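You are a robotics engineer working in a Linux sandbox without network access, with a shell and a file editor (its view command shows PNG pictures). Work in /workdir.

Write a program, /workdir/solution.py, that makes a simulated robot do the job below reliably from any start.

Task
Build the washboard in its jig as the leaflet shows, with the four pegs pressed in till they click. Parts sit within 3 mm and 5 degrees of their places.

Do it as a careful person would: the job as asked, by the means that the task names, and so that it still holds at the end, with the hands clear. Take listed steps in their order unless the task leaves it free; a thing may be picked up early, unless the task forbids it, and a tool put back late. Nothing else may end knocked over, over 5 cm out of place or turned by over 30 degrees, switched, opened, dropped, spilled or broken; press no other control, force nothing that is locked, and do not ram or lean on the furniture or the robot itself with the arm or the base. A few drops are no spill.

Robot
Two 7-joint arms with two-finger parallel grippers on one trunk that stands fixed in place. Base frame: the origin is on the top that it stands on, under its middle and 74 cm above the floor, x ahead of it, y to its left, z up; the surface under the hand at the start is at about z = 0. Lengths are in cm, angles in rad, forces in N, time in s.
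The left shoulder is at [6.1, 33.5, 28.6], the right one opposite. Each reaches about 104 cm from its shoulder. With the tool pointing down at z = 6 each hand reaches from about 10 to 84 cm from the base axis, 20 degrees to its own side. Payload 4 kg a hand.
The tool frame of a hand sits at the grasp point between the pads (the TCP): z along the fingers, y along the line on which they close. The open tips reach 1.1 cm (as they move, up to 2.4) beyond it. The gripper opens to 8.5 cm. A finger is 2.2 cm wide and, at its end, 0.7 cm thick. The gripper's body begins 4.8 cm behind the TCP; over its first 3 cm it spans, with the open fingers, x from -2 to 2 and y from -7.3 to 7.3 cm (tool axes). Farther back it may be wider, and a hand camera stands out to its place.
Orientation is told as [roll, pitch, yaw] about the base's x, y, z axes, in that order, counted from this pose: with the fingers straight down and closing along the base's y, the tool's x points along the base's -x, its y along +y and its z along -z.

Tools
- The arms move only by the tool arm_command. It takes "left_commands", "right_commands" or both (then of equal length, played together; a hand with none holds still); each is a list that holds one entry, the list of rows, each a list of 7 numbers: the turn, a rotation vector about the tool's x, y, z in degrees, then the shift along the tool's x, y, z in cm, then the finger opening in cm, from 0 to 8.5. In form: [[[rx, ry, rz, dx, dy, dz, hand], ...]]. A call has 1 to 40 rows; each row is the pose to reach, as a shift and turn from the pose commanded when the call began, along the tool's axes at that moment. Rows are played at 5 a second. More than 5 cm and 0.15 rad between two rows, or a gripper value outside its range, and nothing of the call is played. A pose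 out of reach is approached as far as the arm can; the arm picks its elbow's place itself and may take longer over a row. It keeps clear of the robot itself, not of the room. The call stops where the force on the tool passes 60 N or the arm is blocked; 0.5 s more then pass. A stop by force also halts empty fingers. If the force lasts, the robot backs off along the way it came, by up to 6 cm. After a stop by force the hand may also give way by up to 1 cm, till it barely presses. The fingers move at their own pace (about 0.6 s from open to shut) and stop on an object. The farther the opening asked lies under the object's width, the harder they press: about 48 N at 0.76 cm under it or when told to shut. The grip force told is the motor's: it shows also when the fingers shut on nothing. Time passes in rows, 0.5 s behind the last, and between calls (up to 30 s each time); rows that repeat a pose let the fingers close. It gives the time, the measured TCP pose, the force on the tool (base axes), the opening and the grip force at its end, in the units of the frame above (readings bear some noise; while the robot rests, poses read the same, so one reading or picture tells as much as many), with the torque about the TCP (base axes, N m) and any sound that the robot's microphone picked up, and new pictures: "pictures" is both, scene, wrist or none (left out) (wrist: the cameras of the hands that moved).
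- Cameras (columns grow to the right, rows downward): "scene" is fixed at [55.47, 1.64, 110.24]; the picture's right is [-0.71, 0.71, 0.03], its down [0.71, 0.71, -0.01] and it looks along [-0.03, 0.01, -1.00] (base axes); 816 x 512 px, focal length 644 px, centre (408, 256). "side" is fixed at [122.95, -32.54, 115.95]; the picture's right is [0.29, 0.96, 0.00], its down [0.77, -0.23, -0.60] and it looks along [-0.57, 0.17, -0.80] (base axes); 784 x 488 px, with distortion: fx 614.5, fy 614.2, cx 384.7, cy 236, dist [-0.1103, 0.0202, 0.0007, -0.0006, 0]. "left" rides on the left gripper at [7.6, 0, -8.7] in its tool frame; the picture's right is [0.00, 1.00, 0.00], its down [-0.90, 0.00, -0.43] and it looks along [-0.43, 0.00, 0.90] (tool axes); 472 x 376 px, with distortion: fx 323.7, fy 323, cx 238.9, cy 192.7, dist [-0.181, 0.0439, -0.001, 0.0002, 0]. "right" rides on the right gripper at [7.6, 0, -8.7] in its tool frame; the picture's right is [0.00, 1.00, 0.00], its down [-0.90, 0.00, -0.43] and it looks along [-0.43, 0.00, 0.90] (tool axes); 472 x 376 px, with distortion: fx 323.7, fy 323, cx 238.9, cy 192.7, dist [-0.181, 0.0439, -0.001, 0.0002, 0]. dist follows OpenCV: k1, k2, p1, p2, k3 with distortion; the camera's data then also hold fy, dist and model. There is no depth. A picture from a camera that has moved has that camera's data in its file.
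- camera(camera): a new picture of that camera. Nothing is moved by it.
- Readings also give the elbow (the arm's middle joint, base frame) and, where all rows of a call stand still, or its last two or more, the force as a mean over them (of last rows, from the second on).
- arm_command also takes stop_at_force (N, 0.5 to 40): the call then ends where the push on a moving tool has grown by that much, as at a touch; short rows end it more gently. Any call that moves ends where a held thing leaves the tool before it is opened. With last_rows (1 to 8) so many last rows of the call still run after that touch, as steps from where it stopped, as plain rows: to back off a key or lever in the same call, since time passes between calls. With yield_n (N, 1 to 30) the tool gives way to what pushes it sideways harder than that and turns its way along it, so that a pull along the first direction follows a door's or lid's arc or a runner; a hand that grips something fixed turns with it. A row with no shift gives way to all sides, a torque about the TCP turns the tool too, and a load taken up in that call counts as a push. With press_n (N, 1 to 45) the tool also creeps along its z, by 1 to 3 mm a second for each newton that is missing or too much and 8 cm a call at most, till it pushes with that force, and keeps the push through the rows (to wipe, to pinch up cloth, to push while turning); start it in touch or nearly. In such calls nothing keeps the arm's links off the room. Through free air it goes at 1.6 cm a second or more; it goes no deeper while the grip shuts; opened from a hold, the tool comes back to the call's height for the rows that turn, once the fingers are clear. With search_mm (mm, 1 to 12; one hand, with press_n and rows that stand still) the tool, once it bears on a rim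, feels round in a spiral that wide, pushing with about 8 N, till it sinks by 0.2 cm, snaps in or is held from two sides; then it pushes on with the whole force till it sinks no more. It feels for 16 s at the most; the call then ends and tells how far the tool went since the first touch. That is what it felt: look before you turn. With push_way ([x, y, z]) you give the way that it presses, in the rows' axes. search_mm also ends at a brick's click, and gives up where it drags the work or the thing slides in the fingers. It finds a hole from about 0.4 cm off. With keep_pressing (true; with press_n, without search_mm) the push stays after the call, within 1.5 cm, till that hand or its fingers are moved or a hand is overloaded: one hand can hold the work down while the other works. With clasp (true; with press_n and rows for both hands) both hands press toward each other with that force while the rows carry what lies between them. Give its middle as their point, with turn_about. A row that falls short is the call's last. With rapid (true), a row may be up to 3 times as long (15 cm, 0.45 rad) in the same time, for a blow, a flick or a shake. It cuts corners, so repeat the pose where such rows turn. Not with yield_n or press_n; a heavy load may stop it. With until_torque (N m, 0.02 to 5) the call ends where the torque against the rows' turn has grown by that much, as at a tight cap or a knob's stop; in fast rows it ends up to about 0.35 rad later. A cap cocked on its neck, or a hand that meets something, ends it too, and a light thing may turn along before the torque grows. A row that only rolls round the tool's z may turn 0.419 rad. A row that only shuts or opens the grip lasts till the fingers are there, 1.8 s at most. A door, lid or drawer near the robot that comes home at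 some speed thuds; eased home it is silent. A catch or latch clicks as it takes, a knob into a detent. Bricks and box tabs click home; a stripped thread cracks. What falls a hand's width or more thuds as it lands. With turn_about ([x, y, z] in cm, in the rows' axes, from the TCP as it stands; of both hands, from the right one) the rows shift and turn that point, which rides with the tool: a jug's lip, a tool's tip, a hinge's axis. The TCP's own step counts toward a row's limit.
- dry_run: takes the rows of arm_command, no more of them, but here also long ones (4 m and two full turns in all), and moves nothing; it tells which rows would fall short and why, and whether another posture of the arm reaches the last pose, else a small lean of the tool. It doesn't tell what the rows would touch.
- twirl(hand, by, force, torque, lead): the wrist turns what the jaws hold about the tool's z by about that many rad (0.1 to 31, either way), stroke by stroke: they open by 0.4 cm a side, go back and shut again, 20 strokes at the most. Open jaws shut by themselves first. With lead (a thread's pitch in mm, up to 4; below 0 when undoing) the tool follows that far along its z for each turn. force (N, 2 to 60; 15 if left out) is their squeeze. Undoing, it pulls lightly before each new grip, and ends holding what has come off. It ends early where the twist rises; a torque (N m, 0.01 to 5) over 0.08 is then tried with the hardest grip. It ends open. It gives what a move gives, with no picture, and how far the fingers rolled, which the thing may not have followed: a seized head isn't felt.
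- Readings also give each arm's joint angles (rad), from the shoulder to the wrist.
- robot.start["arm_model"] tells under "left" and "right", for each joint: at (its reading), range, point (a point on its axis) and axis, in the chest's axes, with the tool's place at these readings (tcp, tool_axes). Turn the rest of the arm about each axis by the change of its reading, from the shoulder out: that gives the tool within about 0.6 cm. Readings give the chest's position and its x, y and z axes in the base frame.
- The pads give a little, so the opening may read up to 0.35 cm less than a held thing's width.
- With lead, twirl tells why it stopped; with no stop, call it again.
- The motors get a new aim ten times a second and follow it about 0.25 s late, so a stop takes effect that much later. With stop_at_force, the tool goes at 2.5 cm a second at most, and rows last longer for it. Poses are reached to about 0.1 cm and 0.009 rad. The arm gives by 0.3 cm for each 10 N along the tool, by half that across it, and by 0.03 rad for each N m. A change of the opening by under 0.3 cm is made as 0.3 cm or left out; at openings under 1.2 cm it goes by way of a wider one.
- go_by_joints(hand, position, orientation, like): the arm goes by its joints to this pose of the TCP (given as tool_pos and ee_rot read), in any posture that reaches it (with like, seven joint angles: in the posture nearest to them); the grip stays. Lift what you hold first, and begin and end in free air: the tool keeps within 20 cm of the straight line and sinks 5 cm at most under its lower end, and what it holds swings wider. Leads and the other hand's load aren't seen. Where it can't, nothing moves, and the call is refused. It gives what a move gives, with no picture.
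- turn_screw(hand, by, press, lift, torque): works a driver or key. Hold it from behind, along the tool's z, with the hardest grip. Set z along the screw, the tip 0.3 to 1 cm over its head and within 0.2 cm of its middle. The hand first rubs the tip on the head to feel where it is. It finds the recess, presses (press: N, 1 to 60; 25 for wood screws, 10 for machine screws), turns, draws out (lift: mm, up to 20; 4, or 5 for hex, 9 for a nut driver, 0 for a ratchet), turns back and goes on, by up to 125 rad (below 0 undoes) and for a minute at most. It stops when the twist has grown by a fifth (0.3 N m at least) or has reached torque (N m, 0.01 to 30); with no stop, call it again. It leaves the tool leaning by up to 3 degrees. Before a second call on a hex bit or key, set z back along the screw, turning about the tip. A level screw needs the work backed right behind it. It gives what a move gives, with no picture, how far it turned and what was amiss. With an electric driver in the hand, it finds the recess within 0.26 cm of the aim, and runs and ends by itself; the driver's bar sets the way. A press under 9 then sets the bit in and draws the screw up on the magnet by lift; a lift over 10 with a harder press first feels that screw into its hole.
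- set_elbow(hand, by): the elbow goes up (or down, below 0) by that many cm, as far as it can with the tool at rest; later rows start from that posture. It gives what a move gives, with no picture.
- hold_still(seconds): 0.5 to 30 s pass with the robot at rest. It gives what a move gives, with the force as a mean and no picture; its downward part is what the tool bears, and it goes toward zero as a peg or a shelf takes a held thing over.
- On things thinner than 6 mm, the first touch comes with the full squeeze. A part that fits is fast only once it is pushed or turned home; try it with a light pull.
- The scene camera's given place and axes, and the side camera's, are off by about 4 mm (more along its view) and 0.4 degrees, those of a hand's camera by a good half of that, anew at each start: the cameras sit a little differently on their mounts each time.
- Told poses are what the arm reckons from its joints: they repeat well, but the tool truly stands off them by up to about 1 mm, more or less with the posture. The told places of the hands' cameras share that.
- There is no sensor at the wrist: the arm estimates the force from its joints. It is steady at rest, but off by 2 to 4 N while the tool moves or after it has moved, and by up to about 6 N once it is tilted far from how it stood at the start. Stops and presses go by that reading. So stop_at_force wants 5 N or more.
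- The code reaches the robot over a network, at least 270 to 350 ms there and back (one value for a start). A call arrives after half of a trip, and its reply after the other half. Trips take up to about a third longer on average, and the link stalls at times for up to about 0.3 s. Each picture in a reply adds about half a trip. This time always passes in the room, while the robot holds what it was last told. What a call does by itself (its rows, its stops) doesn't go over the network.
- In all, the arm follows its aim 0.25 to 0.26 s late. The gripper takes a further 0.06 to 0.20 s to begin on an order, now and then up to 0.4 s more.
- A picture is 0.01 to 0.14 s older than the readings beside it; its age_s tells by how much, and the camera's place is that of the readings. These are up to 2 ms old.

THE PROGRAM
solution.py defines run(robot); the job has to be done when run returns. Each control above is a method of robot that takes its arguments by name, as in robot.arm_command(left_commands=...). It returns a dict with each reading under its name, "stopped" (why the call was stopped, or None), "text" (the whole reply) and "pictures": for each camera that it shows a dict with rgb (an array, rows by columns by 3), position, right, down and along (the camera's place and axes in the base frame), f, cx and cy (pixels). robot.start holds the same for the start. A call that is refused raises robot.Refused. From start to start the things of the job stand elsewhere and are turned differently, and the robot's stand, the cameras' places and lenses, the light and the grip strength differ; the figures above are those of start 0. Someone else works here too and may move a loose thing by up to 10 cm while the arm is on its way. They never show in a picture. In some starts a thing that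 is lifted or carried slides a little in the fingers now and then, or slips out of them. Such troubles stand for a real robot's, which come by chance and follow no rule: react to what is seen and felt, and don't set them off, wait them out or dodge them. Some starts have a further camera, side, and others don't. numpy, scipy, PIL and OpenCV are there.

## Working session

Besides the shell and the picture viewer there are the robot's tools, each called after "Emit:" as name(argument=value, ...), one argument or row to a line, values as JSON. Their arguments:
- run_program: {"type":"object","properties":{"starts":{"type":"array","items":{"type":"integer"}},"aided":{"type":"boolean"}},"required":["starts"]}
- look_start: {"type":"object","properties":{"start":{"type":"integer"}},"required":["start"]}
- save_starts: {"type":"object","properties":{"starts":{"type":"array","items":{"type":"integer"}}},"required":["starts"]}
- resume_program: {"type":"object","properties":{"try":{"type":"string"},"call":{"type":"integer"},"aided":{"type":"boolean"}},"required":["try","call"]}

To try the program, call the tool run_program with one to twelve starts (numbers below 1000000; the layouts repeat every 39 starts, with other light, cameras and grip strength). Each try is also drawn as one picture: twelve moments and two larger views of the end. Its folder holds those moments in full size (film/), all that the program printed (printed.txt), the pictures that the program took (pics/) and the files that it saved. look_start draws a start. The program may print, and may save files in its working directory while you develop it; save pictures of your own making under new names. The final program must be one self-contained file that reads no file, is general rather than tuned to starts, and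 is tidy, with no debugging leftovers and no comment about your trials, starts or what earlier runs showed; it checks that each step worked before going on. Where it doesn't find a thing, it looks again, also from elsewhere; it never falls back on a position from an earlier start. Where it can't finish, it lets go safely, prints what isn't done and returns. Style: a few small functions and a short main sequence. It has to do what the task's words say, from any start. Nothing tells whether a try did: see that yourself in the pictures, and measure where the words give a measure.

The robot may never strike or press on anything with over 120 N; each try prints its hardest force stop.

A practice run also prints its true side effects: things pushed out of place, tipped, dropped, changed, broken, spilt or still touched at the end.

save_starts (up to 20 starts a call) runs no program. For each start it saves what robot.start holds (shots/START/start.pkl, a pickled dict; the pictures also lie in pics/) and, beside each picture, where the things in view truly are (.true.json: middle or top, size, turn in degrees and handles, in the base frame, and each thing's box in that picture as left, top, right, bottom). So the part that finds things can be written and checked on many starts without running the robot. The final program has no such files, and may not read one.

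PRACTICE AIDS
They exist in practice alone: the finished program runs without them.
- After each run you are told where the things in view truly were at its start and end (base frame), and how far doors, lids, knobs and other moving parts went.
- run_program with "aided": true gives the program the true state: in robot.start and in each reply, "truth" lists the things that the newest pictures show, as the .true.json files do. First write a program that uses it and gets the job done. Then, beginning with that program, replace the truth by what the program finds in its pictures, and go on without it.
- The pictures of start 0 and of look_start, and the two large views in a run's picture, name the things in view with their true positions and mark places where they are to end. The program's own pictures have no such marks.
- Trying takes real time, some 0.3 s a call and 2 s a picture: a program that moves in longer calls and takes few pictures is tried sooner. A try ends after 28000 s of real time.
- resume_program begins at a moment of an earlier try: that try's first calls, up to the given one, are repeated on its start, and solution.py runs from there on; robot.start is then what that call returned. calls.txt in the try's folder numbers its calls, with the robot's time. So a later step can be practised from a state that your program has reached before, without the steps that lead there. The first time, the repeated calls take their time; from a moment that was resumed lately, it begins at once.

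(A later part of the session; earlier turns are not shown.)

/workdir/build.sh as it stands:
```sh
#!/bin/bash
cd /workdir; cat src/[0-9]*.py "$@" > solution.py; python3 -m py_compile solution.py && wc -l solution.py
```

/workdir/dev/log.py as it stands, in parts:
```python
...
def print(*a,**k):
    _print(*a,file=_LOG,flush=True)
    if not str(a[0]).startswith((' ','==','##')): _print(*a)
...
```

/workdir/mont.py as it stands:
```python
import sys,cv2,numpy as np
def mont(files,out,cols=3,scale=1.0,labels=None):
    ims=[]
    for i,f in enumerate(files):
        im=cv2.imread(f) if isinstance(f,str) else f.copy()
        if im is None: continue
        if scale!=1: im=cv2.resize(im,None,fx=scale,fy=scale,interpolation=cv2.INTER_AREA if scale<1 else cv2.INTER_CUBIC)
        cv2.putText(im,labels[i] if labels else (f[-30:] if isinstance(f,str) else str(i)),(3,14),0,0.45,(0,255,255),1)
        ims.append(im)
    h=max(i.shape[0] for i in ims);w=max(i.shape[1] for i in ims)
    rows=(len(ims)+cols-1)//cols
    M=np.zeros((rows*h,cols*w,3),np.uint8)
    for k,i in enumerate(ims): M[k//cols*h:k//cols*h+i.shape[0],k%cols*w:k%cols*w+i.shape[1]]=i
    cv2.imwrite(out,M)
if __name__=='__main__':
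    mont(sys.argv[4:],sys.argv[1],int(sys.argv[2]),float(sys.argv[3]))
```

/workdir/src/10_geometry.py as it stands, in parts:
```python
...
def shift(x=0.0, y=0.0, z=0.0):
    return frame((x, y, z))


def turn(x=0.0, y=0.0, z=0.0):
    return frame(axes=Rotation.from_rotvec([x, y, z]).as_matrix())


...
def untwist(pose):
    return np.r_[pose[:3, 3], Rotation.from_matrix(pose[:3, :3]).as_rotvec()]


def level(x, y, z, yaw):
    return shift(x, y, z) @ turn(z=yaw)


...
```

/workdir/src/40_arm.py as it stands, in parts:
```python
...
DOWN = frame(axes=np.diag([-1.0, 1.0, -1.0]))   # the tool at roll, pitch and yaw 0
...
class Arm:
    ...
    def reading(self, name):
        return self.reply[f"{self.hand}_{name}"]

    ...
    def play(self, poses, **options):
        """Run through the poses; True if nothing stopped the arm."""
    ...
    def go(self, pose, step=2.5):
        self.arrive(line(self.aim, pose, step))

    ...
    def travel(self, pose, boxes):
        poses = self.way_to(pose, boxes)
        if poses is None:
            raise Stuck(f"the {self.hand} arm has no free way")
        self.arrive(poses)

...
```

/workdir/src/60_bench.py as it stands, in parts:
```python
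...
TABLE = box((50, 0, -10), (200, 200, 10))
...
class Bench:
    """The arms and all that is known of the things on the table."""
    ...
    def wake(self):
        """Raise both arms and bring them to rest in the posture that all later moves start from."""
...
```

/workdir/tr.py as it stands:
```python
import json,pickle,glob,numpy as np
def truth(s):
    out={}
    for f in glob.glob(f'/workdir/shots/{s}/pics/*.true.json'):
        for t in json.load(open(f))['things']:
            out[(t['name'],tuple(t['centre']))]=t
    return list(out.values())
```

```bash
cd /workdir && cat > t_probe.py <<'E'
from offline import *
np.set_printoptions(precision=3)
o=pickle.load(open('runs/019_start12/probe.pkl','rb'));p=level(46,-3,28,np.pi/2)@DOWN
q0=np.array(o[0][3])
for tag,T,P,q in o:
    c=untwist(inv(p)@T);m=untwist(inv(p)@P)
    print(tag,'cmd %.3f %.3f %.3f %.2f'%(*c[:3],np.degrees(c[5])),'| got %.2f %.2f %.2f  %.2f %.2f %.2f |'%(*m[:3],*np.degrees(m[3:])),np.rint((np.array(q)-q0)*1000).astype(int))
E
python3 t_probe.py
```

```text
yaw cmd 0.000 0.000 0.000 0.00 | got -0.05 0.02 -0.06  0.00 0.00 -0.18 | [0 0 0 0 0 0 0]
yaw cmd 0.000 0.000 0.000 0.10 | got -0.05 0.02 -0.07  -0.00 -0.11 -0.18 | [-2  0  0  0 -2  0  0]
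yaw cmd 0.000 0.000 0.000 0.20 | got -0.05 0.02 -0.07  -0.00 -0.11 -0.18 | [0 0 0 0 0 0 0]
yaw cmd 0.000 0.000 0.000 0.30 | got -0.05 0.03 -0.07  0.11 -0.11 0.27 | [ 0  0  2  0 -2  0 -9]
yaw cmd 0.000 0.000 0.000 0.40 | got -0.05 0.02 -0.07  0.00 -0.11 0.27 | [ 0  0  2  0 -2  0 -9]
yaw cmd 0.000 0.000 0.000 0.50 | got -0.05 0.02 -0.07  0.00 -0.11 0.27 | [ 0  0  2  0 -2  0 -9]
yaw cmd 0.000 0.000 0.000 0.60 | got -0.05 0.02 -0.07  0.11 -0.11 0.27 | [ 0  0  2  0 -2  0 -9]
yaw cmd 0.000 0.000 0.000 0.70 | got -0.05 0.02 -0.07  0.00 -0.11 0.27 | [ 0  0  2  0 -2  0 -9]
yaw cmd 0.000 0.000 0.000 0.80 | got -0.05 0.03 -0.06  0.12 -0.11 0.79 | [  1   0   3   0  -3   0 -18]
yaw cmd 0.000 0.000 0.000 0.90 | got -0.05 0.02 -0.06  0.12 -0.11 0.79 | [  1   0   3   0  -3   0 -16]
yaw cmd 0.000 0.000 0.000 1.00 | got -0.05 0.02 -0.06  0.12 -0.11 0.79 | [  1   0   3   0  -3   0 -16]
yaw cmd 0.000 0.000 0.000 1.10 | got -0.05 0.02 -0.06  0.12 -0.11 0.79 | [  1   0   3   0  -3   0 -16]
yaw cmd 0.000 0.000 0.000 1.20 | got -0.05 0.02 -0.06  0.12 -0.11 0.79 | [  1   0   3   0  -3   0 -16]
yaw cmd 0.000 0.000 0.000 1.30 | got -0.05 0.03 -0.06  0.12 -0.11 1.31 | [  3   0   7   0  -3   0 -25]
yaw cmd 0.000 0.000 0.000 1.40 | got -0.05 0.03 -0.06  0.00 -0.11 1.31 | [  3   0   7   0  -3   0 -25]
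yaw cmd 0.000 0.000 0.000 1.30 | got -0.05 0.03 -0.06  0.12 -0.11 1.31 | [  3   0   7   0  -3   0 -25]
yaw cmd 0.000 0.000 0.000 1.20 | got -0.05 0.03 -0.06  0.12 -0.11 1.31 | [  3   0   7   0  -3   0 -25]
yaw cmd 0.000 0.000 0.000 1.10 | got -0.05 0.03 -0.06  0.00 -0.11 0.79 | [  1   0   3   0  -3   0 -16]
yaw cmd 0.000 0.000 0.000 1.00 | got -0.05 0.03 -0.06  0.00 -0.11 0.79 | [  1   0   5   0  -3   0 -16]
yaw cmd 0.000 0.000 0.000 0.90 | got -0.05 0.03 -0.06  0.00 -0.11 0.79 | [  1   0   5   0  -3   0 -16]
yaw cmd 0.000 0.000 0.000 0.80 | got -0.05 0.03 -0.06  0.12 -0.11 0.79 | [  1   0   5   0  -3   0 -16]
yaw cmd 0.000 0.000 0.000 0.70 | got -0.05 0.03 -0.06  0.00 -0.11 0.79 | [  1   0   5   0  -3   0 -16]
yaw cmd 0.000 0.000 0.000 0.60 | got -0.05 0.03 -0.06  0.00 -0.11 0.27 | [ 0  0  2  0 -2  0 -9]
yaw cmd 0.000 0.000 0.000 0.50 | got -0.05 0.03 -0.06  0.11 -0.11 0.27 | [ 1  0  3  0 -2  0 -9]
yaw cmd 0.000 0.000 0.000 0.40 | got -0.05 0.03 -0.06  0.11 -0.11 0.27 | [ 1  0  3  0 -2  0 -9]
yaw cmd 0.000 0.000 0.000 0.30 | got -0.05 0.03 -0.06  0.11 -0.11 0.27 | [ 1  0  3  0 -2  0 -9]
yaw cmd 0.000 0.000 0.000 0.20 | got -0.05 0.03 -0.06  0.11 -0.11 0.27 | [ 1  0  3  0 -2  0 -9]
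yaw cmd 0.000 0.000 0.000 0.10 | got -0.05 0.03 -0.05  -0.00 -0.11 -0.24 | [ 0  0  0  0 -2  0  0]
yaw cmd 0.000 0.000 0.000 0.00 | got -0.05 0.03 -0.05  0.06 -0.11 -0.24 | [ 0  0  0  0 -2  0  0]
x cmd 0.000 0.000 0.000 0.00 | got -0.05 0.03 -0.05  0.06 -0.11 -0.24 | [ 0  0  0  0 -2  0  0]
x cmd 0.000 -0.025 0.000 0.00 | got -0.05 0.03 -0.05  0.06 -0.11 -0.24 | [ 0  0  2  0 -2  0  0]
x cmd 0.000 -0.050 0.000 0.00 | got -0.05 0.03 -0.05  0.06 -0.11 -0.24 | [ 0  0  0  0 -2  0  0]
x cmd 0.000 -0.075 0.000 0.00 | got -0.08 -0.07 -0.05  -0.00 -0.11 -0.24 | [ 0  2  2 -3 -2  2  0]
x cmd 0.000 -0.100 0.000 0.00 | got -0.08 -0.06 -0.06  0.06 -0.11 -0.24 | [ 0  2  2 -3 -2  2  0]
x cmd 0.000 -0.125 0.000 0.00 | got -0.08 -0.06 -0.06  0.06 -0.11 -0.24 | [ 0  2  2 -3 -2  2  0]
x cmd 0.000 -0.150 0.000 0.00 | got -0.08 -0.06 -0.06  0.06 -0.11 -0.24 | [ 0  2  2 -3 -2  2  0]
x cmd 0.000 -0.175 0.000 0.00 | got -0.08 -0.06 -0.06  0.06 -0.11 -0.24 | [ 0  2  2 -3 -2  2  0]
x cmd 0.000 -0.200 0.000 0.00 | got -0.03 -0.21 -0.02  -0.00 -0.11 -0.24 | [-2  3  2 -6 -2  2  3]
x cmd 0.000 -0.225 0.000 0.00 | got -0.04 -0.20 -0.03  0.06 -0.11 -0.24 | [-2  3  2 -6 -2  2  3]
x cmd 0.000 -0.250 0.000 0.00 | got -0.04 -0.20 -0.03  -0.00 -0.11 -0.24 | [-2  3  2 -6 -2  2  3]
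x cmd 0.000 -0.275 0.000 0.00 | got -0.04 -0.20 -0.03  0.06 -0.11 -0.24 | [-2  3  2 -6 -2  2  3]
x cmd 0.000 -0.300 0.000 0.00 | got -0.04 -0.20 -0.03  0.06 -0.11 -0.24 | [-2  3  2 -6 -2  2  3]
x cmd 0.000 -0.325 0.000 0.00 | got -0.05 -0.29 -0.04  -0.00 -0.11 -0.24 | [ -2   7   2 -10  -2   4   3]
x cmd 0.000 -0.350 0.000 0.00 | got -0.05 -0.29 -0.05  0.06 -0.11 -0.24 | [ -2   5   2 -10  -2   4   3]
x cmd 0.000 -0.325 0.000 0.00 | got -0.05 -0.28 -0.05  -0.00 -0.11 -0.24 | [ -2   5   2 -10  -2   4   3]
x cmd 0.000 -0.300 0.000 0.00 | got -0.05 -0.28 -0.05  -0.00 -0.11 -0.24 | [ -2   5   2 -10  -2   4   3]
x cmd 0.000 -0.275 0.000 0.00 | got -0.03 -0.18 -0.05  0.06 -0.11 -0.24 | [-2  3  2 -6 -2  2  3]
x cmd 0.000 -0.250 0.000 0.00 | got -0.03 -0.18 -0.04  -0.00 -0.11 -0.24 | [-2  3  2 -6 -2  2  3]
x cmd 0.000 -0.225 0.000 0.00 | got -0.03 -0.18 -0.04  -0.00 -0.11 -0.24 | [-2  3  2 -6 -2  2  3]
x cmd 0.000 -0.200 0.000 0.00 | got -0.03 -0.18 -0.04  0.06 -0.11 -0.24 | [-2  3  2 -6 -2  2  3]
x cmd 0.000 -0.175 0.000 0.00 | got -0.03 -0.18 -0.04  -0.00 -0.11 -0.24 | [-2  3  2 -6 -2  2  3]
x cmd 0.000 -0.150 0.000 0.00 | got 0.02 -0.08 -0.07  0.06 -0.11 -0.24 | [-2  2  2 -1 -2  0  1]
x cmd 0.000 -0.125 0.000 0.00 | got 0.02 -0.08 -0.06  -0.00 -0.11 -0.24 | [-2  2  2 -1 -2  0  1]
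x cmd 0.000 -0.100 0.000 0.00 | got 0.02 -0.08 -0.06  0.06 -0.11 -0.24 | [-2  2  2 -1 -2  0  1]
x cmd 0.000 -0.075 0.000 0.00 | got -0.09 -0.06 -0.04  -0.00 -0.11 -0.24 | [ 0  2  2 -3 -2  0  0]
x cmd 0.000 -0.050 0.000 0.00 | got -0.09 -0.06 -0.05  0.06 -0.11 -0.24 | [ 0  2  2 -3 -2  0  0]
x cmd 0.000 -0.025 0.000 0.00 | got -0.04 0.04 -0.06  0.06 -0.11 -0.24 | [ 0  0  2  0 -2  0  0]
x cmd 0.000 0.000 0.000 0.00 | got -0.04 0.03 -0.04  -0.00 -0.11 -0.24 | [ 0  0  2  0 -2  0  0]
y cmd 0.000 0.000 0.000 0.00 | got -0.04 0.03 -0.05  0.06 -0.11 -0.24 | [ 0  0  2  0 -2  0  0]
y cmd -0.025 0.000 0.000 0.00 | got -0.04 0.03 -0.05  -0.00 -0.11 -0.24 | [ 0  0  2  0 -2  0  0]
y cmd -0.050 0.000 0.000 0.00 | got -0.04 0.03 -0.05  0.06 -0.11 -0.24 | [ 0  0  2  0 -2  0  0]
y cmd -0.075 0.000 0.000 0.00 | got -0.04 0.03 -0.05  -0.00 -0.11 -0.24 | [ 0  0  2  0 -2  0  0]
y cmd -0.100 0.000 0.000 0.00 | got -0.16 0.08 -0.03  -0.00 -0.11 -0.24 | [ 3  0  2  0 -2  0 -2]
y cmd -0.125 0.000 0.000 0.00 | got -0.15 0.08 -0.04  0.06 -0.11 -0.24 | [ 1  0  2  0 -2  0 -2]
y cmd -0.150 0.000 0.000 0.00 | got -0.18 0.03 -0.04  -0.00 -0.11 -0.24 | [ 3  2  2 -3 -2  2 -2]
y cmd -0.175 0.000 0.000 0.00 | got -0.18 0.03 -0.06  0.06 -0.11 -0.24 | [ 3  2  2 -3 -2  2 -2]
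y cmd -0.200 0.000 0.000 0.00 | got -0.18 0.03 -0.05  -0.00 -0.11 -0.24 | [ 3  2  2 -3 -2  2 -2]
y cmd -0.225 0.000 0.000 0.00 | got -0.28 0.06 -0.04  0.06 -0.11 -0.24 | [ 5  2  2 -5 -2  2 -4]
y cmd -0.250 0.000 0.000 0.00 | got -0.27 0.06 -0.04  0.06 -0.11 -0.24 | [ 5  2  2 -5 -2  2 -4]
y cmd -0.225 0.000 0.000 0.00 | got -0.27 0.06 -0.04  -0.00 -0.11 -0.24 | [ 5  2  2 -5 -2  2 -4]
y cmd -0.200 0.000 0.000 0.00 | got -0.27 0.06 -0.04  -0.00 -0.11 -0.24 | [ 5  2  2 -5 -2  2 -4]
y cmd -0.175 0.000 0.000 0.00 | got -0.18 0.01 -0.08  0.06 -0.11 -0.24 | [ 3  2  2 -3 -2  0 -2]
y cmd -0.150 0.000 0.000 0.00 | got -0.19 0.01 -0.08  -0.00 -0.11 -0.24 | [ 3  2  2 -3 -2  0 -2]
y cmd -0.125 0.000 0.000 0.00 | got -0.19 0.01 -0.08  0.06 -0.11 -0.24 | [ 3  2  2 -3 -2  0 -2]
y cmd -0.100 0.000 0.000 0.00 | got -0.19 0.01 -0.08  0.06 -0.11 -0.24 | [ 3  2  2 -3 -2  0 -2]
y cmd -0.075 0.000 0.000 0.00 | got -0.19 0.01 -0.08  0.06 -0.11 -0.24 | [ 3  2  2 -3 -2  0 -2]
y cmd -0.050 0.000 0.000 0.00 | got -0.10 -0.02 -0.04  0.06 -0.11 -0.24 | [ 1  2  3 -1 -2  0  0]
y cmd -0.025 0.000 0.000 0.00 | got -0.10 -0.02 -0.03  -0.00 -0.11 -0.24 | [ 1  2  3 -1 -2  0  0]
y cmd 0.000 0.000 0.000 0.00 | got -0.10 -0.01 -0.04  0.06 -0.11 -0.24 | [ 1  2  3 -1 -2  0  0]
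z cmd 0.000 0.000 0.000 0.00 | got -0.10 -0.01 -0.03  0.06 -0.11 -0.24 | [ 1  2  3 -1 -2  0  0]
z cmd 0.000 0.000 0.060 0.00 | got -0.10 -0.01 -0.03  -0.00 -0.11 -0.24 | [ 1  2  3 -1 -2  0  0]
z cmd 0.000 0.000 0.120 0.00 | got -0.08 0.00 0.06  -0.00 -0.11 -0.24 | [ 1  2  3  0 -2 -3  0]
z cmd 0.000 0.000 0.180 0.00 | got -0.08 -0.01 0.16  -0.00 -0.11 -0.24 | [ 1  2  3  4 -2 -5  0]
z cmd 0.000 0.000 0.240 0.00 | got -0.08 -0.01 0.16  0.06 -0.11 -0.24 | [ 1  2  3  4 -2 -5  0]
z cmd 0.000 0.000 0.300 0.00 | got -0.11 -0.01 0.27  -0.00 -0.11 -0.24 | [ 1  3  3  6 -2 -9  0]
z cmd 0.000 0.000 0.360 0.00 | got -0.12 -0.02 0.26  0.06 -0.11 -0.24 | [ 1  3  3  6 -2 -9  0]
z cmd 0.000 0.000 0.420 0.00 | got -0.07 0.00 0.37  -0.00 -0.11 -0.24 | [  1   3   3   7  -2 -12   0]
z cmd 0.000 0.000 0.480 0.00 | got -0.08 -0.01 0.36  0.06 -0.11 -0.24 | [  1   3   3   7  -2 -12   0]
z cmd 0.000 0.000 0.540 0.00 | got -0.08 -0.01 0.46  -0.00 -0.11 -0.24 | [  1   3   3  11  -2 -14   0]
z cmd 0.000 0.000 0.600 0.00 | got -0.10 -0.02 0.56  -0.00 -0.11 -0.24 | [  1   5   3  13  -2 -17   0]
z cmd 0.000 0.000 0.660 0.00 | got -0.10 -0.03 0.56  0.06 -0.11 -0.24 | [  1   5   3  13  -2 -17   0]
z cmd 0.000 0.000 0.720 0.00 | got -0.07 -0.03 0.69  -0.00 -0.11 -0.24 | [  1   5   3  14  -2 -21   0]
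z cmd 0.000 0.000 0.780 0.00 | got -0.07 -0.04 0.68  0.06 -0.11 -0.24 | [  1   5   3  14  -2 -21   0]
z cmd 0.000 0.000 0.840 0.00 | got -0.09 -0.01 0.77  -0.00 -0.11 -0.24 | [  1   5   3  18  -2 -23   0]
z cmd 0.000 0.000 0.780 0.00 | got -0.09 -0.01 0.76  0.06 -0.11 -0.24 | [  1   5   3  18  -2 -23   0]
z cmd 0.000 0.000 0.720 0.00 | got -0.09 -0.02 0.66  0.06 -0.11 -0.24 | [  1   5   3  14  -2 -21   0]
z cmd 0.000 0.000 0.660 0.00 | got -0.09 0.01 0.54  0.06 -0.11 -0.24 | [  1   5   3  13  -2 -17   0]
z cmd 0.000 0.000 0.600 0.00 | got -0.09 0.01 0.55  -0.00 -0.11 -0.24 | [  1   5   3  13  -2 -17   0]
z cmd 0.000 0.000 0.540 0.00 | got -0.08 -0.02 0.45  0.06 -0.11 -0.24 | [  1   3   5  11  -2 -14   0]
z cmd 0.000 0.000 0.480 0.00 | got -0.08 -0.02 0.47  -0.00 -0.11 -0.24 | [  1   3   5  11  -2 -14   0]
z cmd 0.000 0.000 0.420 0.00 | got -0.08 -0.02 0.36  0.06 -0.11 -0.24 | [  1   3   5   7  -2 -12   0]
z cmd 0.000 0.000 0.360 0.00 | got -0.09 0.00 0.27  0.06 -0.11 -0.24 | [ 1  3  5  6 -2 -9  0]
z cmd 0.000 0.000 0.300 0.00 | got -0.09 0.00 0.28  -0.00 -0.11 -0.24 | [ 1  3  5  6 -2 -9  0]
z cmd 0.000 0.000 0.240 0.00 | got -0.10 0.00 0.17  0.06 -0.11 -0.24 | [ 1  2  5  4 -3 -7  0]
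z cmd 0.000 0.000 0.180 0.00 | got -0.10 0.00 0.18  0.06 -0.11 -0.24 | [ 1  2  5  4 -3 -7  0]
z cmd 0.000 0.000 0.120 0.00 | got -0.11 -0.01 0.07  0.06 -0.11 -0.24 | [ 3  2  5  2 -3 -3  0]
z cmd 0.000 0.000 0.060 0.00 | got -0.08 -0.02 -0.01  0.06 -0.11 -0.24 | [ 3  2  5 -1 -3  0  0]
z cmd 0.000 0.000 0.000 0.00 | got -0.08 -0.02 0.00  -0.00 -0.11 -0.24 | [ 3  2  5 -1 -3  0  0]
stay cmd 0.000 0.000 0.000 0.00 | got -0.08 -0.02 0.00  0.06 -0.11 -0.24 | [ 3  2  5 -1 -3  0  0]
stay cmd 0.000 0.000 0.000 0.00 | got -0.08 -0.02 0.00  0.06 -0.11 -0.24 | [ 3  2  5 -1 -3  0  0]
stay cmd 0.000 0.000 0.000 0.00 | got -0.08 -0.02 0.00  0.06 -0.11 -0.24 | [ 3  2  5 -1 -3  0  0]
stay cmd 0.000 0.000 0.000 0.00 | got -0.09 -0.02 0.00  0.06 -0.11 -0.24 | [ 3  2  5 -1 -3  0  0]
```

```bash
cd /workdir && cat > dev/probe2.py <<'E'
def run(robot):
    b=Bench(robot);b.wake();a=b.arms[1]
    p=level(46,-3,28,np.pi/2)@DOWN
    a.travel(p,[TABLE]);a.go(p);out=[]
    def rec(tag,T,via,n=2,**k):
        a.play([T@via]+[T]*n,**k);out.append((tag,T,a.pose,a.reading('joint angles')))
    for k in range(0,12): rec('yaw/z',p@turn(z=np.radians(.1*k)),turn(z=.04))
    for k in range(11,-1,-1): rec('yaw/x',p@turn(z=np.radians(.1*k)),turn(x=.04))
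    for k in range(0,14): rec('x/z',shift(x=.025*k)@p,shift(z=-.5))
    for k in range(13,-1,-1): rec('x/xyz',shift(x=.025*k)@p,shift(.4,.4,-.4))
    for k in range(0,14): rec('y/z+rot',shift(y=.025*k)@p,shift(z=-.5)@turn(z=.04))
    for k in range(0,5): rec('same',p,shift(z=-.5)@turn(z=.04))
    import pickle;pickle.dump(out,open('probe.pkl','wb'))
E
./build.sh dev/probe2.py; sed -i 's/019_start/020_start/' t_probe.py
```

```text
1189 solution.py
```

Emit:
run_program(
  starts=[12],
)

```text
start 12: the program ran to its end; ended at 129 s after 79 calls; force stops 0; side effects: none; picture: runs/020_start12/film.png
truly, at the start (base frame, cm): washboard jig middle [46.0, -3.0, 1.0], turned 90.0 degrees; washboard leg middle [65.5, -0.6, 1.8], turned 90.0 degrees; washboard leg middle [58.9, -0.6, 1.8], turned 90.0 degrees; washboard rail middle [59.1, -36.2, 9.4], turned 90.0 degrees; washboard rail middle [52.7, -36.2, 9.4], turned 90.0 degrees; washboard rail middle [46.3, -36.2, 9.4], turned 90.0 degrees; washboard rail middle [39.9, -36.2, 9.4], turned 90.0 degrees; head board middle [52.3, 29.6, 7.3], turned 95.0 degrees; ribbed panel middle [44.1, 28.9, 7.3], turned 95.0 degrees; peg middle [59.1, -29.4, 2.2], turned 90.0 degrees; peg middle [52.7, -29.4, 2.2], turned 90.0 degrees; peg middle [46.3, -29.4, 2.2], turned 90.0 degrees; peg middle [39.9, -29.4, 2.2], turned 90.0 degrees; washboard leaflet middle [20.3, -3.7, 13.3], turned 102.0 degrees; rail board middle [49.5, -33.0, 1.5], turned 90.0 degrees; leg board middle [62.2, -0.6, 0.4], turned 90.0 degrees
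truly, at the end (base frame, cm): washboard jig middle [46.0, -3.0, 1.0], turned 90.0 degrees; washboard leg middle [65.5, -0.6, 1.8], turned 90.0 degrees; washboard leg middle [58.9, -0.6, 1.8], turned 90.0 degrees; washboard rail middle [59.1, -36.2, 9.4], turned 90.0 degrees; washboard rail middle [52.7, -36.2, 9.4], turned 90.0 degrees; washboard rail middle [46.3, -36.2, 9.4], turned 90.0 degrees; washboard rail middle [39.9, -36.2, 9.4], turned 90.0 degrees; head board middle [52.3, 29.6, 7.3], turned 95.0 degrees; ribbed panel middle [44.1, 28.9, 7.3], turned 95.0 degrees; peg middle [59.1, -29.4, 2.2], turned 90.0 degrees; peg middle [52.7, -29.4, 2.2], turned 90.0 degrees; peg middle [46.3, -29.4, 2.2], turned 90.0 degrees; peg middle [39.9, -29.4, 2.2], turned 90.0 degrees; washboard leaflet middle [20.3, -3.7, 13.3], turned 102.0 degrees; leg board middle [62.2, -0.6, 0.4], turned 90.0 degrees; panel board middle [48.1, 29.2, 1.6], turned 95.0 degrees
```

```bash
cd /workdir && python3 t_probe.py
```

```text
yaw/z cmd 0.000 0.000 0.000 0.00 | got -0.05 0.01 -0.06  0.23 -0.29 0.10 | [0 0 0 0 0 0 0]
yaw/z cmd 0.000 0.000 0.000 0.10 | got -0.04 0.00 -0.03  0.23 -0.29 0.22 | [1 0 0 0 0 0 0]
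yaw/z cmd 0.000 0.000 0.000 0.20 | got -0.05 0.00 -0.11  0.23 -0.29 0.22 | [ 1  0  2 -2  0  2  0]
yaw/z cmd 0.000 0.000 0.000 0.30 | got -0.04 -0.01 -0.08  0.17 -0.29 0.10 | [ 1  0  4 -2 -2  2  2]
yaw/z cmd 0.000 0.000 0.000 0.40 | got -0.03 -0.02 -0.05  0.17 -0.17 0.39 | [ 3  0  5 -2 -2  2 -2]
yaw/z cmd 0.000 0.000 0.000 0.50 | got -0.04 -0.02 -0.04  0.17 -0.17 0.50 | [ 5  2  7 -2 -2  2 -3]
yaw/z cmd 0.000 0.000 0.000 0.60 | got -0.04 -0.02 -0.03  0.17 -0.17 0.39 | [ 5  2  7 -2 -2  2 -2]
yaw/z cmd 0.000 0.000 0.000 0.70 | got -0.04 -0.02 -0.07  0.17 -0.17 0.50 | [ 7  0 11 -4 -4  4 -3]
yaw/z cmd 0.000 0.000 0.000 0.80 | got -0.01 -0.04 -0.03  0.17 -0.17 0.79 | [ -9   4 -17  -4  10   4 -17]
yaw/z cmd 0.000 0.000 0.000 0.90 | got -0.05 -0.01 -0.07  0.12 -0.17 0.79 | [ -7   4 -15  -6   9   5 -19]
yaw/z cmd 0.000 0.000 0.000 1.00 | got -0.05 -0.02 -0.04  0.12 -0.11 0.79 | [ -7   4 -14  -4   9   4 -17]
yaw/z cmd 0.000 0.000 0.000 1.10 | got -0.06 0.00 -0.06  0.12 -0.11 1.08 | [ -6   4 -10  -6   7   5 -23]
yaw/x cmd 0.000 0.000 0.000 1.10 | got 0.01 -0.06 -0.13  0.12 -0.23 1.02 | [ -6   2 -10  -6   5   7 -19]
yaw/x cmd 0.000 0.000 0.000 1.00 | got -0.02 -0.04 -0.09  0.23 -0.17 0.91 | [ -6   2  -8  -2   5   2 -17]
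yaw/x cmd 0.000 0.000 0.000 0.90 | got 0.00 -0.02 -0.03  0.17 -0.29 0.79 | [ -6   2  -8  -2   5   2 -14]
yaw/x cmd 0.000 0.000 0.000 0.80 | got 0.02 -0.03 -0.11  0.12 -0.29 0.68 | [ -6   0  -7  -2   3   4 -10]
yaw/x cmd 0.000 0.000 0.000 0.70 | got 0.03 0.01 -0.07  0.40 -0.29 0.39 | [-4 -1 -7  3  5 -3 -7]
yaw/x cmd 0.000 0.000 0.000 0.60 | got -0.01 -0.04 -0.11  0.00 -0.11 0.27 | [-2  4 -5 -7  5  9 -5]
yaw/x cmd 0.000 0.000 0.000 0.50 | got -0.06 0.00 -0.05  0.00 -0.11 0.27 | [ 0  6 -5 -7  3  9 -5]
yaw/x cmd 0.000 0.000 0.000 0.40 | got 0.02 -0.01 -0.05  0.11 0.00 0.22 | [ 0  4 -3 -6  5  7 -3]
yaw/x cmd 0.000 0.000 0.000 0.30 | got 0.02 0.01 -0.10  0.11 0.00 0.22 | [ 0  4 -2 -6  3  7 -3]
yaw/x cmd 0.000 0.000 0.000 0.20 | got 0.04 0.01 -0.08  0.29 -0.23 -0.07 | [ 0 -1 -3  1  3  0  4]
yaw/x cmd 0.000 0.000 0.000 0.10 | got -0.03 -0.02 -0.08  -0.00 -0.23 -0.18 | [ 0  4 -2 -7  0  7  5]
yaw/x cmd 0.000 0.000 0.000 0.00 | got 0.02 -0.04 -0.06  0.29 -0.11 -0.13 | [ 3  0  2 -2  3  2  4]
x/z cmd 0.000 0.000 0.000 0.00 | got 0.02 -0.02 -0.08  0.29 -0.11 -0.13 | [ 3  0  2 -2  3  2  4]
x/z cmd 0.000 -0.025 0.000 0.00 | got 0.02 -0.01 -0.07  0.29 -0.11 -0.13 | [ 5  0  4 -2  3  2  4]
x/z cmd 0.000 -0.050 0.000 0.00 | got 0.03 0.00 -0.08  0.29 -0.11 -0.13 | [5 0 4 0 2 2 4]
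x/z cmd 0.000 -0.075 0.000 0.00 | got 0.00 -0.08 -0.03  0.29 -0.11 -0.13 | [ 5  2  5 -4  2  2  5]
x/z cmd 0.000 -0.100 0.000 0.00 | got 0.00 -0.08 -0.02  0.29 -0.11 -0.13 | [ 7  2  7 -2  2  2  5]
x/z cmd 0.000 -0.125 0.000 0.00 | got -0.01 -0.07 -0.04  0.29 -0.11 -0.13 | [ 7  2  7 -2  2  2  5]
x/z cmd 0.000 -0.150 0.000 0.00 | got -0.05 -0.14 -0.07  0.29 -0.11 -0.13 | [ 7  4  9 -7  0  4  7]
x/z cmd 0.000 -0.175 0.000 0.00 | got -0.04 -0.13 -0.04  0.29 -0.11 -0.13 | [ 8  4 11 -6  0  2  7]
x/z cmd 0.000 -0.200 0.000 0.00 | got -0.05 -0.12 -0.05  0.29 -0.11 -0.13 | [ 8  2 11 -6  0  2  7]
x/z cmd 0.000 -0.225 0.000 0.00 | got -0.06 -0.17 -0.08  0.29 -0.11 -0.13 | [ 8  4 12 -7  0  4  9]
x/z cmd 0.000 -0.250 0.000 0.00 | got -0.06 -0.16 -0.08  0.29 -0.11 -0.13 | [10  4 14 -7 -2  4  9]
x/z cmd 0.000 -0.275 0.000 0.00 | got -0.07 -0.26 -0.09  0.29 -0.11 -0.13 | [ 10   6  14 -11  -2   5  11]
x/z cmd 0.000 -0.300 0.000 0.00 | got -0.03 -0.26 -0.05  0.29 -0.11 -0.13 | [-13   7 -22 -11  15   5  -3]
x/z cmd 0.000 -0.325 0.000 0.00 | got -0.02 -0.26 -0.06  0.29 -0.11 -0.13 | [-13   7 -21 -11  15   5  -3]
x/xyz cmd 0.000 -0.325 0.000 0.00 | got 0.04 -0.30 -0.03  0.29 -0.11 -0.13 | [-13   7 -19  -9  15   5  -2]
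x/xyz cmd 0.000 -0.300 0.000 0.00 | got -0.03 -0.29 -0.04  0.29 -0.00 -0.13 | [-11   9 -17 -11  14   5  -2]
x/xyz cmd 0.000 -0.275 0.000 0.00 | got 0.00 -0.28 -0.05  0.29 -0.11 -0.13 | [-11   7 -17  -9  14   5  -2]
x/xyz cmd 0.000 -0.250 0.000 0.00 | got 0.03 -0.19 -0.04  0.29 -0.11 -0.13 | [ -9   6 -15  -7  12   4  -2]
x/xyz cmd 0.000 -0.225 0.000 0.00 | got 0.00 -0.18 -0.09  0.29 -0.11 -0.13 | [ -7   6 -15  -9  12   5  -2]
x/xyz cmd 0.000 -0.200 0.000 0.00 | got -0.06 -0.19 -0.04  0.29 -0.00 -0.13 | [ -7   6 -14  -9  12   5  -2]
x/xyz cmd 0.000 -0.175 0.000 0.00 | got -0.01 -0.13 -0.06  0.29 -0.11 -0.13 | [ -6   4 -12  -6  10   4  -2]
x/xyz cmd 0.000 -0.150 0.000 0.00 | got 0.00 -0.14 -0.03  0.29 -0.11 -0.13 | [ -6   4 -12  -6  10   4  -2]
x/xyz cmd 0.000 -0.125 0.000 0.00 | got -0.04 -0.14 -0.02  0.29 -0.00 -0.13 | [ -4   6 -10  -6  10   4  -2]
x/xyz cmd 0.000 -0.100 0.000 0.00 | got 0.00 -0.10 -0.03  0.29 -0.11 -0.13 | [-4  2 -8 -4 10  2 -2]
x/xyz cmd 0.000 -0.075 0.000 0.00 | got -0.02 -0.10 -0.05  0.29 -0.11 -0.13 | [-2  4 -8 -6  9  4  0]
x/xyz cmd 0.000 -0.050 0.000 0.00 | got -0.06 0.00 -0.10  0.29 -0.12 -0.18 | [ 0  2 -7 -4  9  4 -2]
x/xyz cmd 0.000 -0.025 0.000 0.00 | got -0.04 0.03 -0.05  0.29 -0.12 -0.18 | [ 0  0 -7  0  9  2 -2]
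x/xyz cmd 0.000 0.000 0.000 0.00 | got -0.06 -0.02 -0.02  0.29 -0.11 -0.13 | [ 0  2 -5 -2  7  2  0]
y/z+rot cmd 0.000 0.000 0.000 0.00 | got -0.06 0.00 -0.06  0.40 -0.12 -0.13 | [ 1  0 -3 -2  7  2  0]
y/z+rot cmd -0.025 0.000 0.000 0.00 | got -0.08 0.02 -0.07  0.40 -0.12 -0.13 | [ 1  0 -3  0  5  0 -2]
y/z+rot cmd -0.050 0.000 0.000 0.00 | got -0.07 0.02 -0.06  -0.11 0.11 -0.18 | [  1   6  -2 -11   3  12   4]
y/z+rot cmd -0.075 0.000 0.000 0.00 | got -0.07 0.01 -0.07  0.29 -0.12 -0.18 | [ 3  0  0 -2  3  2  2]
y/z+rot cmd -0.100 0.000 0.000 0.00 | got -0.13 0.03 -0.05  0.29 -0.12 -0.18 | [ 5  0  2 -2  3  2  2]
y/z+rot cmd -0.125 0.000 0.000 0.00 | got -0.10 0.04 -0.04  0.29 -0.11 -0.07 | [5 0 2 0 3 0 0]
y/z+rot cmd -0.150 0.000 0.000 0.00 | got -0.14 0.01 -0.08  0.29 -0.12 -0.18 | [ 8  2  4 -6  3  4  2]
y/z+rot cmd -0.175 0.000 0.000 0.00 | got -0.14 0.03 -0.07  0.29 -0.11 -0.13 | [ 8  2  5 -4  2  2  2]
y/z+rot cmd -0.200 0.000 0.000 0.00 | got -0.16 0.02 -0.07  0.40 -0.06 -0.07 | [10  2  7 -4  2  2  0]
y/z+rot cmd -0.225 0.000 0.000 0.00 | got -0.25 0.00 -0.01  0.00 0.11 -0.01 | [ 12   9   9 -12   0  12   0]
y/z+rot cmd -0.250 0.000 0.000 0.00 | got -0.23 -0.01 -0.01  0.29 -0.00 -0.01 | [12  4 11 -6  0  2  0]
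y/z+rot cmd -0.275 0.000 0.000 0.00 | got -0.24 -0.02 -0.02  0.29 -0.00 -0.13 | [14  4 11 -6  0  4  2]
y/z+rot cmd -0.300 0.000 0.000 0.00 | got -0.32 0.03 -0.04  0.29 -0.00 -0.13 | [15  4 12 -7  0  4  0]
y/z+rot cmd -0.325 0.000 0.000 0.00 | got -0.29 0.02 -0.02  0.40 -0.00 -0.07 | [17  4 14 -6  0  2  2]
same cmd 0.000 0.000 0.000 0.00 | got 0.04 -0.02 -0.07  0.40 -0.00 -0.41 | [-14   2 -29  -2  21   4  -5]
same cmd 0.000 0.000 0.000 0.00 | got -0.02 0.01 -0.05  0.29 -0.00 -0.01 | [-13   4 -26  -2  17   4 -12]
same cmd 0.000 0.000 0.000 0.00 | got -0.01 0.00 -0.06  0.29 -0.00 -0.13 | [-11   2 -24  -2  17   4  -9]
same cmd 0.000 0.000 0.000 0.00 | got 0.00 0.01 -0.08  0.29 -0.00 -0.41 | [-11   2 -24  -2  17   4  -3]
same cmd 0.000 0.000 0.000 0.00 | got 0.02 0.02 -0.06  0.29 -0.00 -0.13 | [-11   2 -22  -2  15   4  -9]
```

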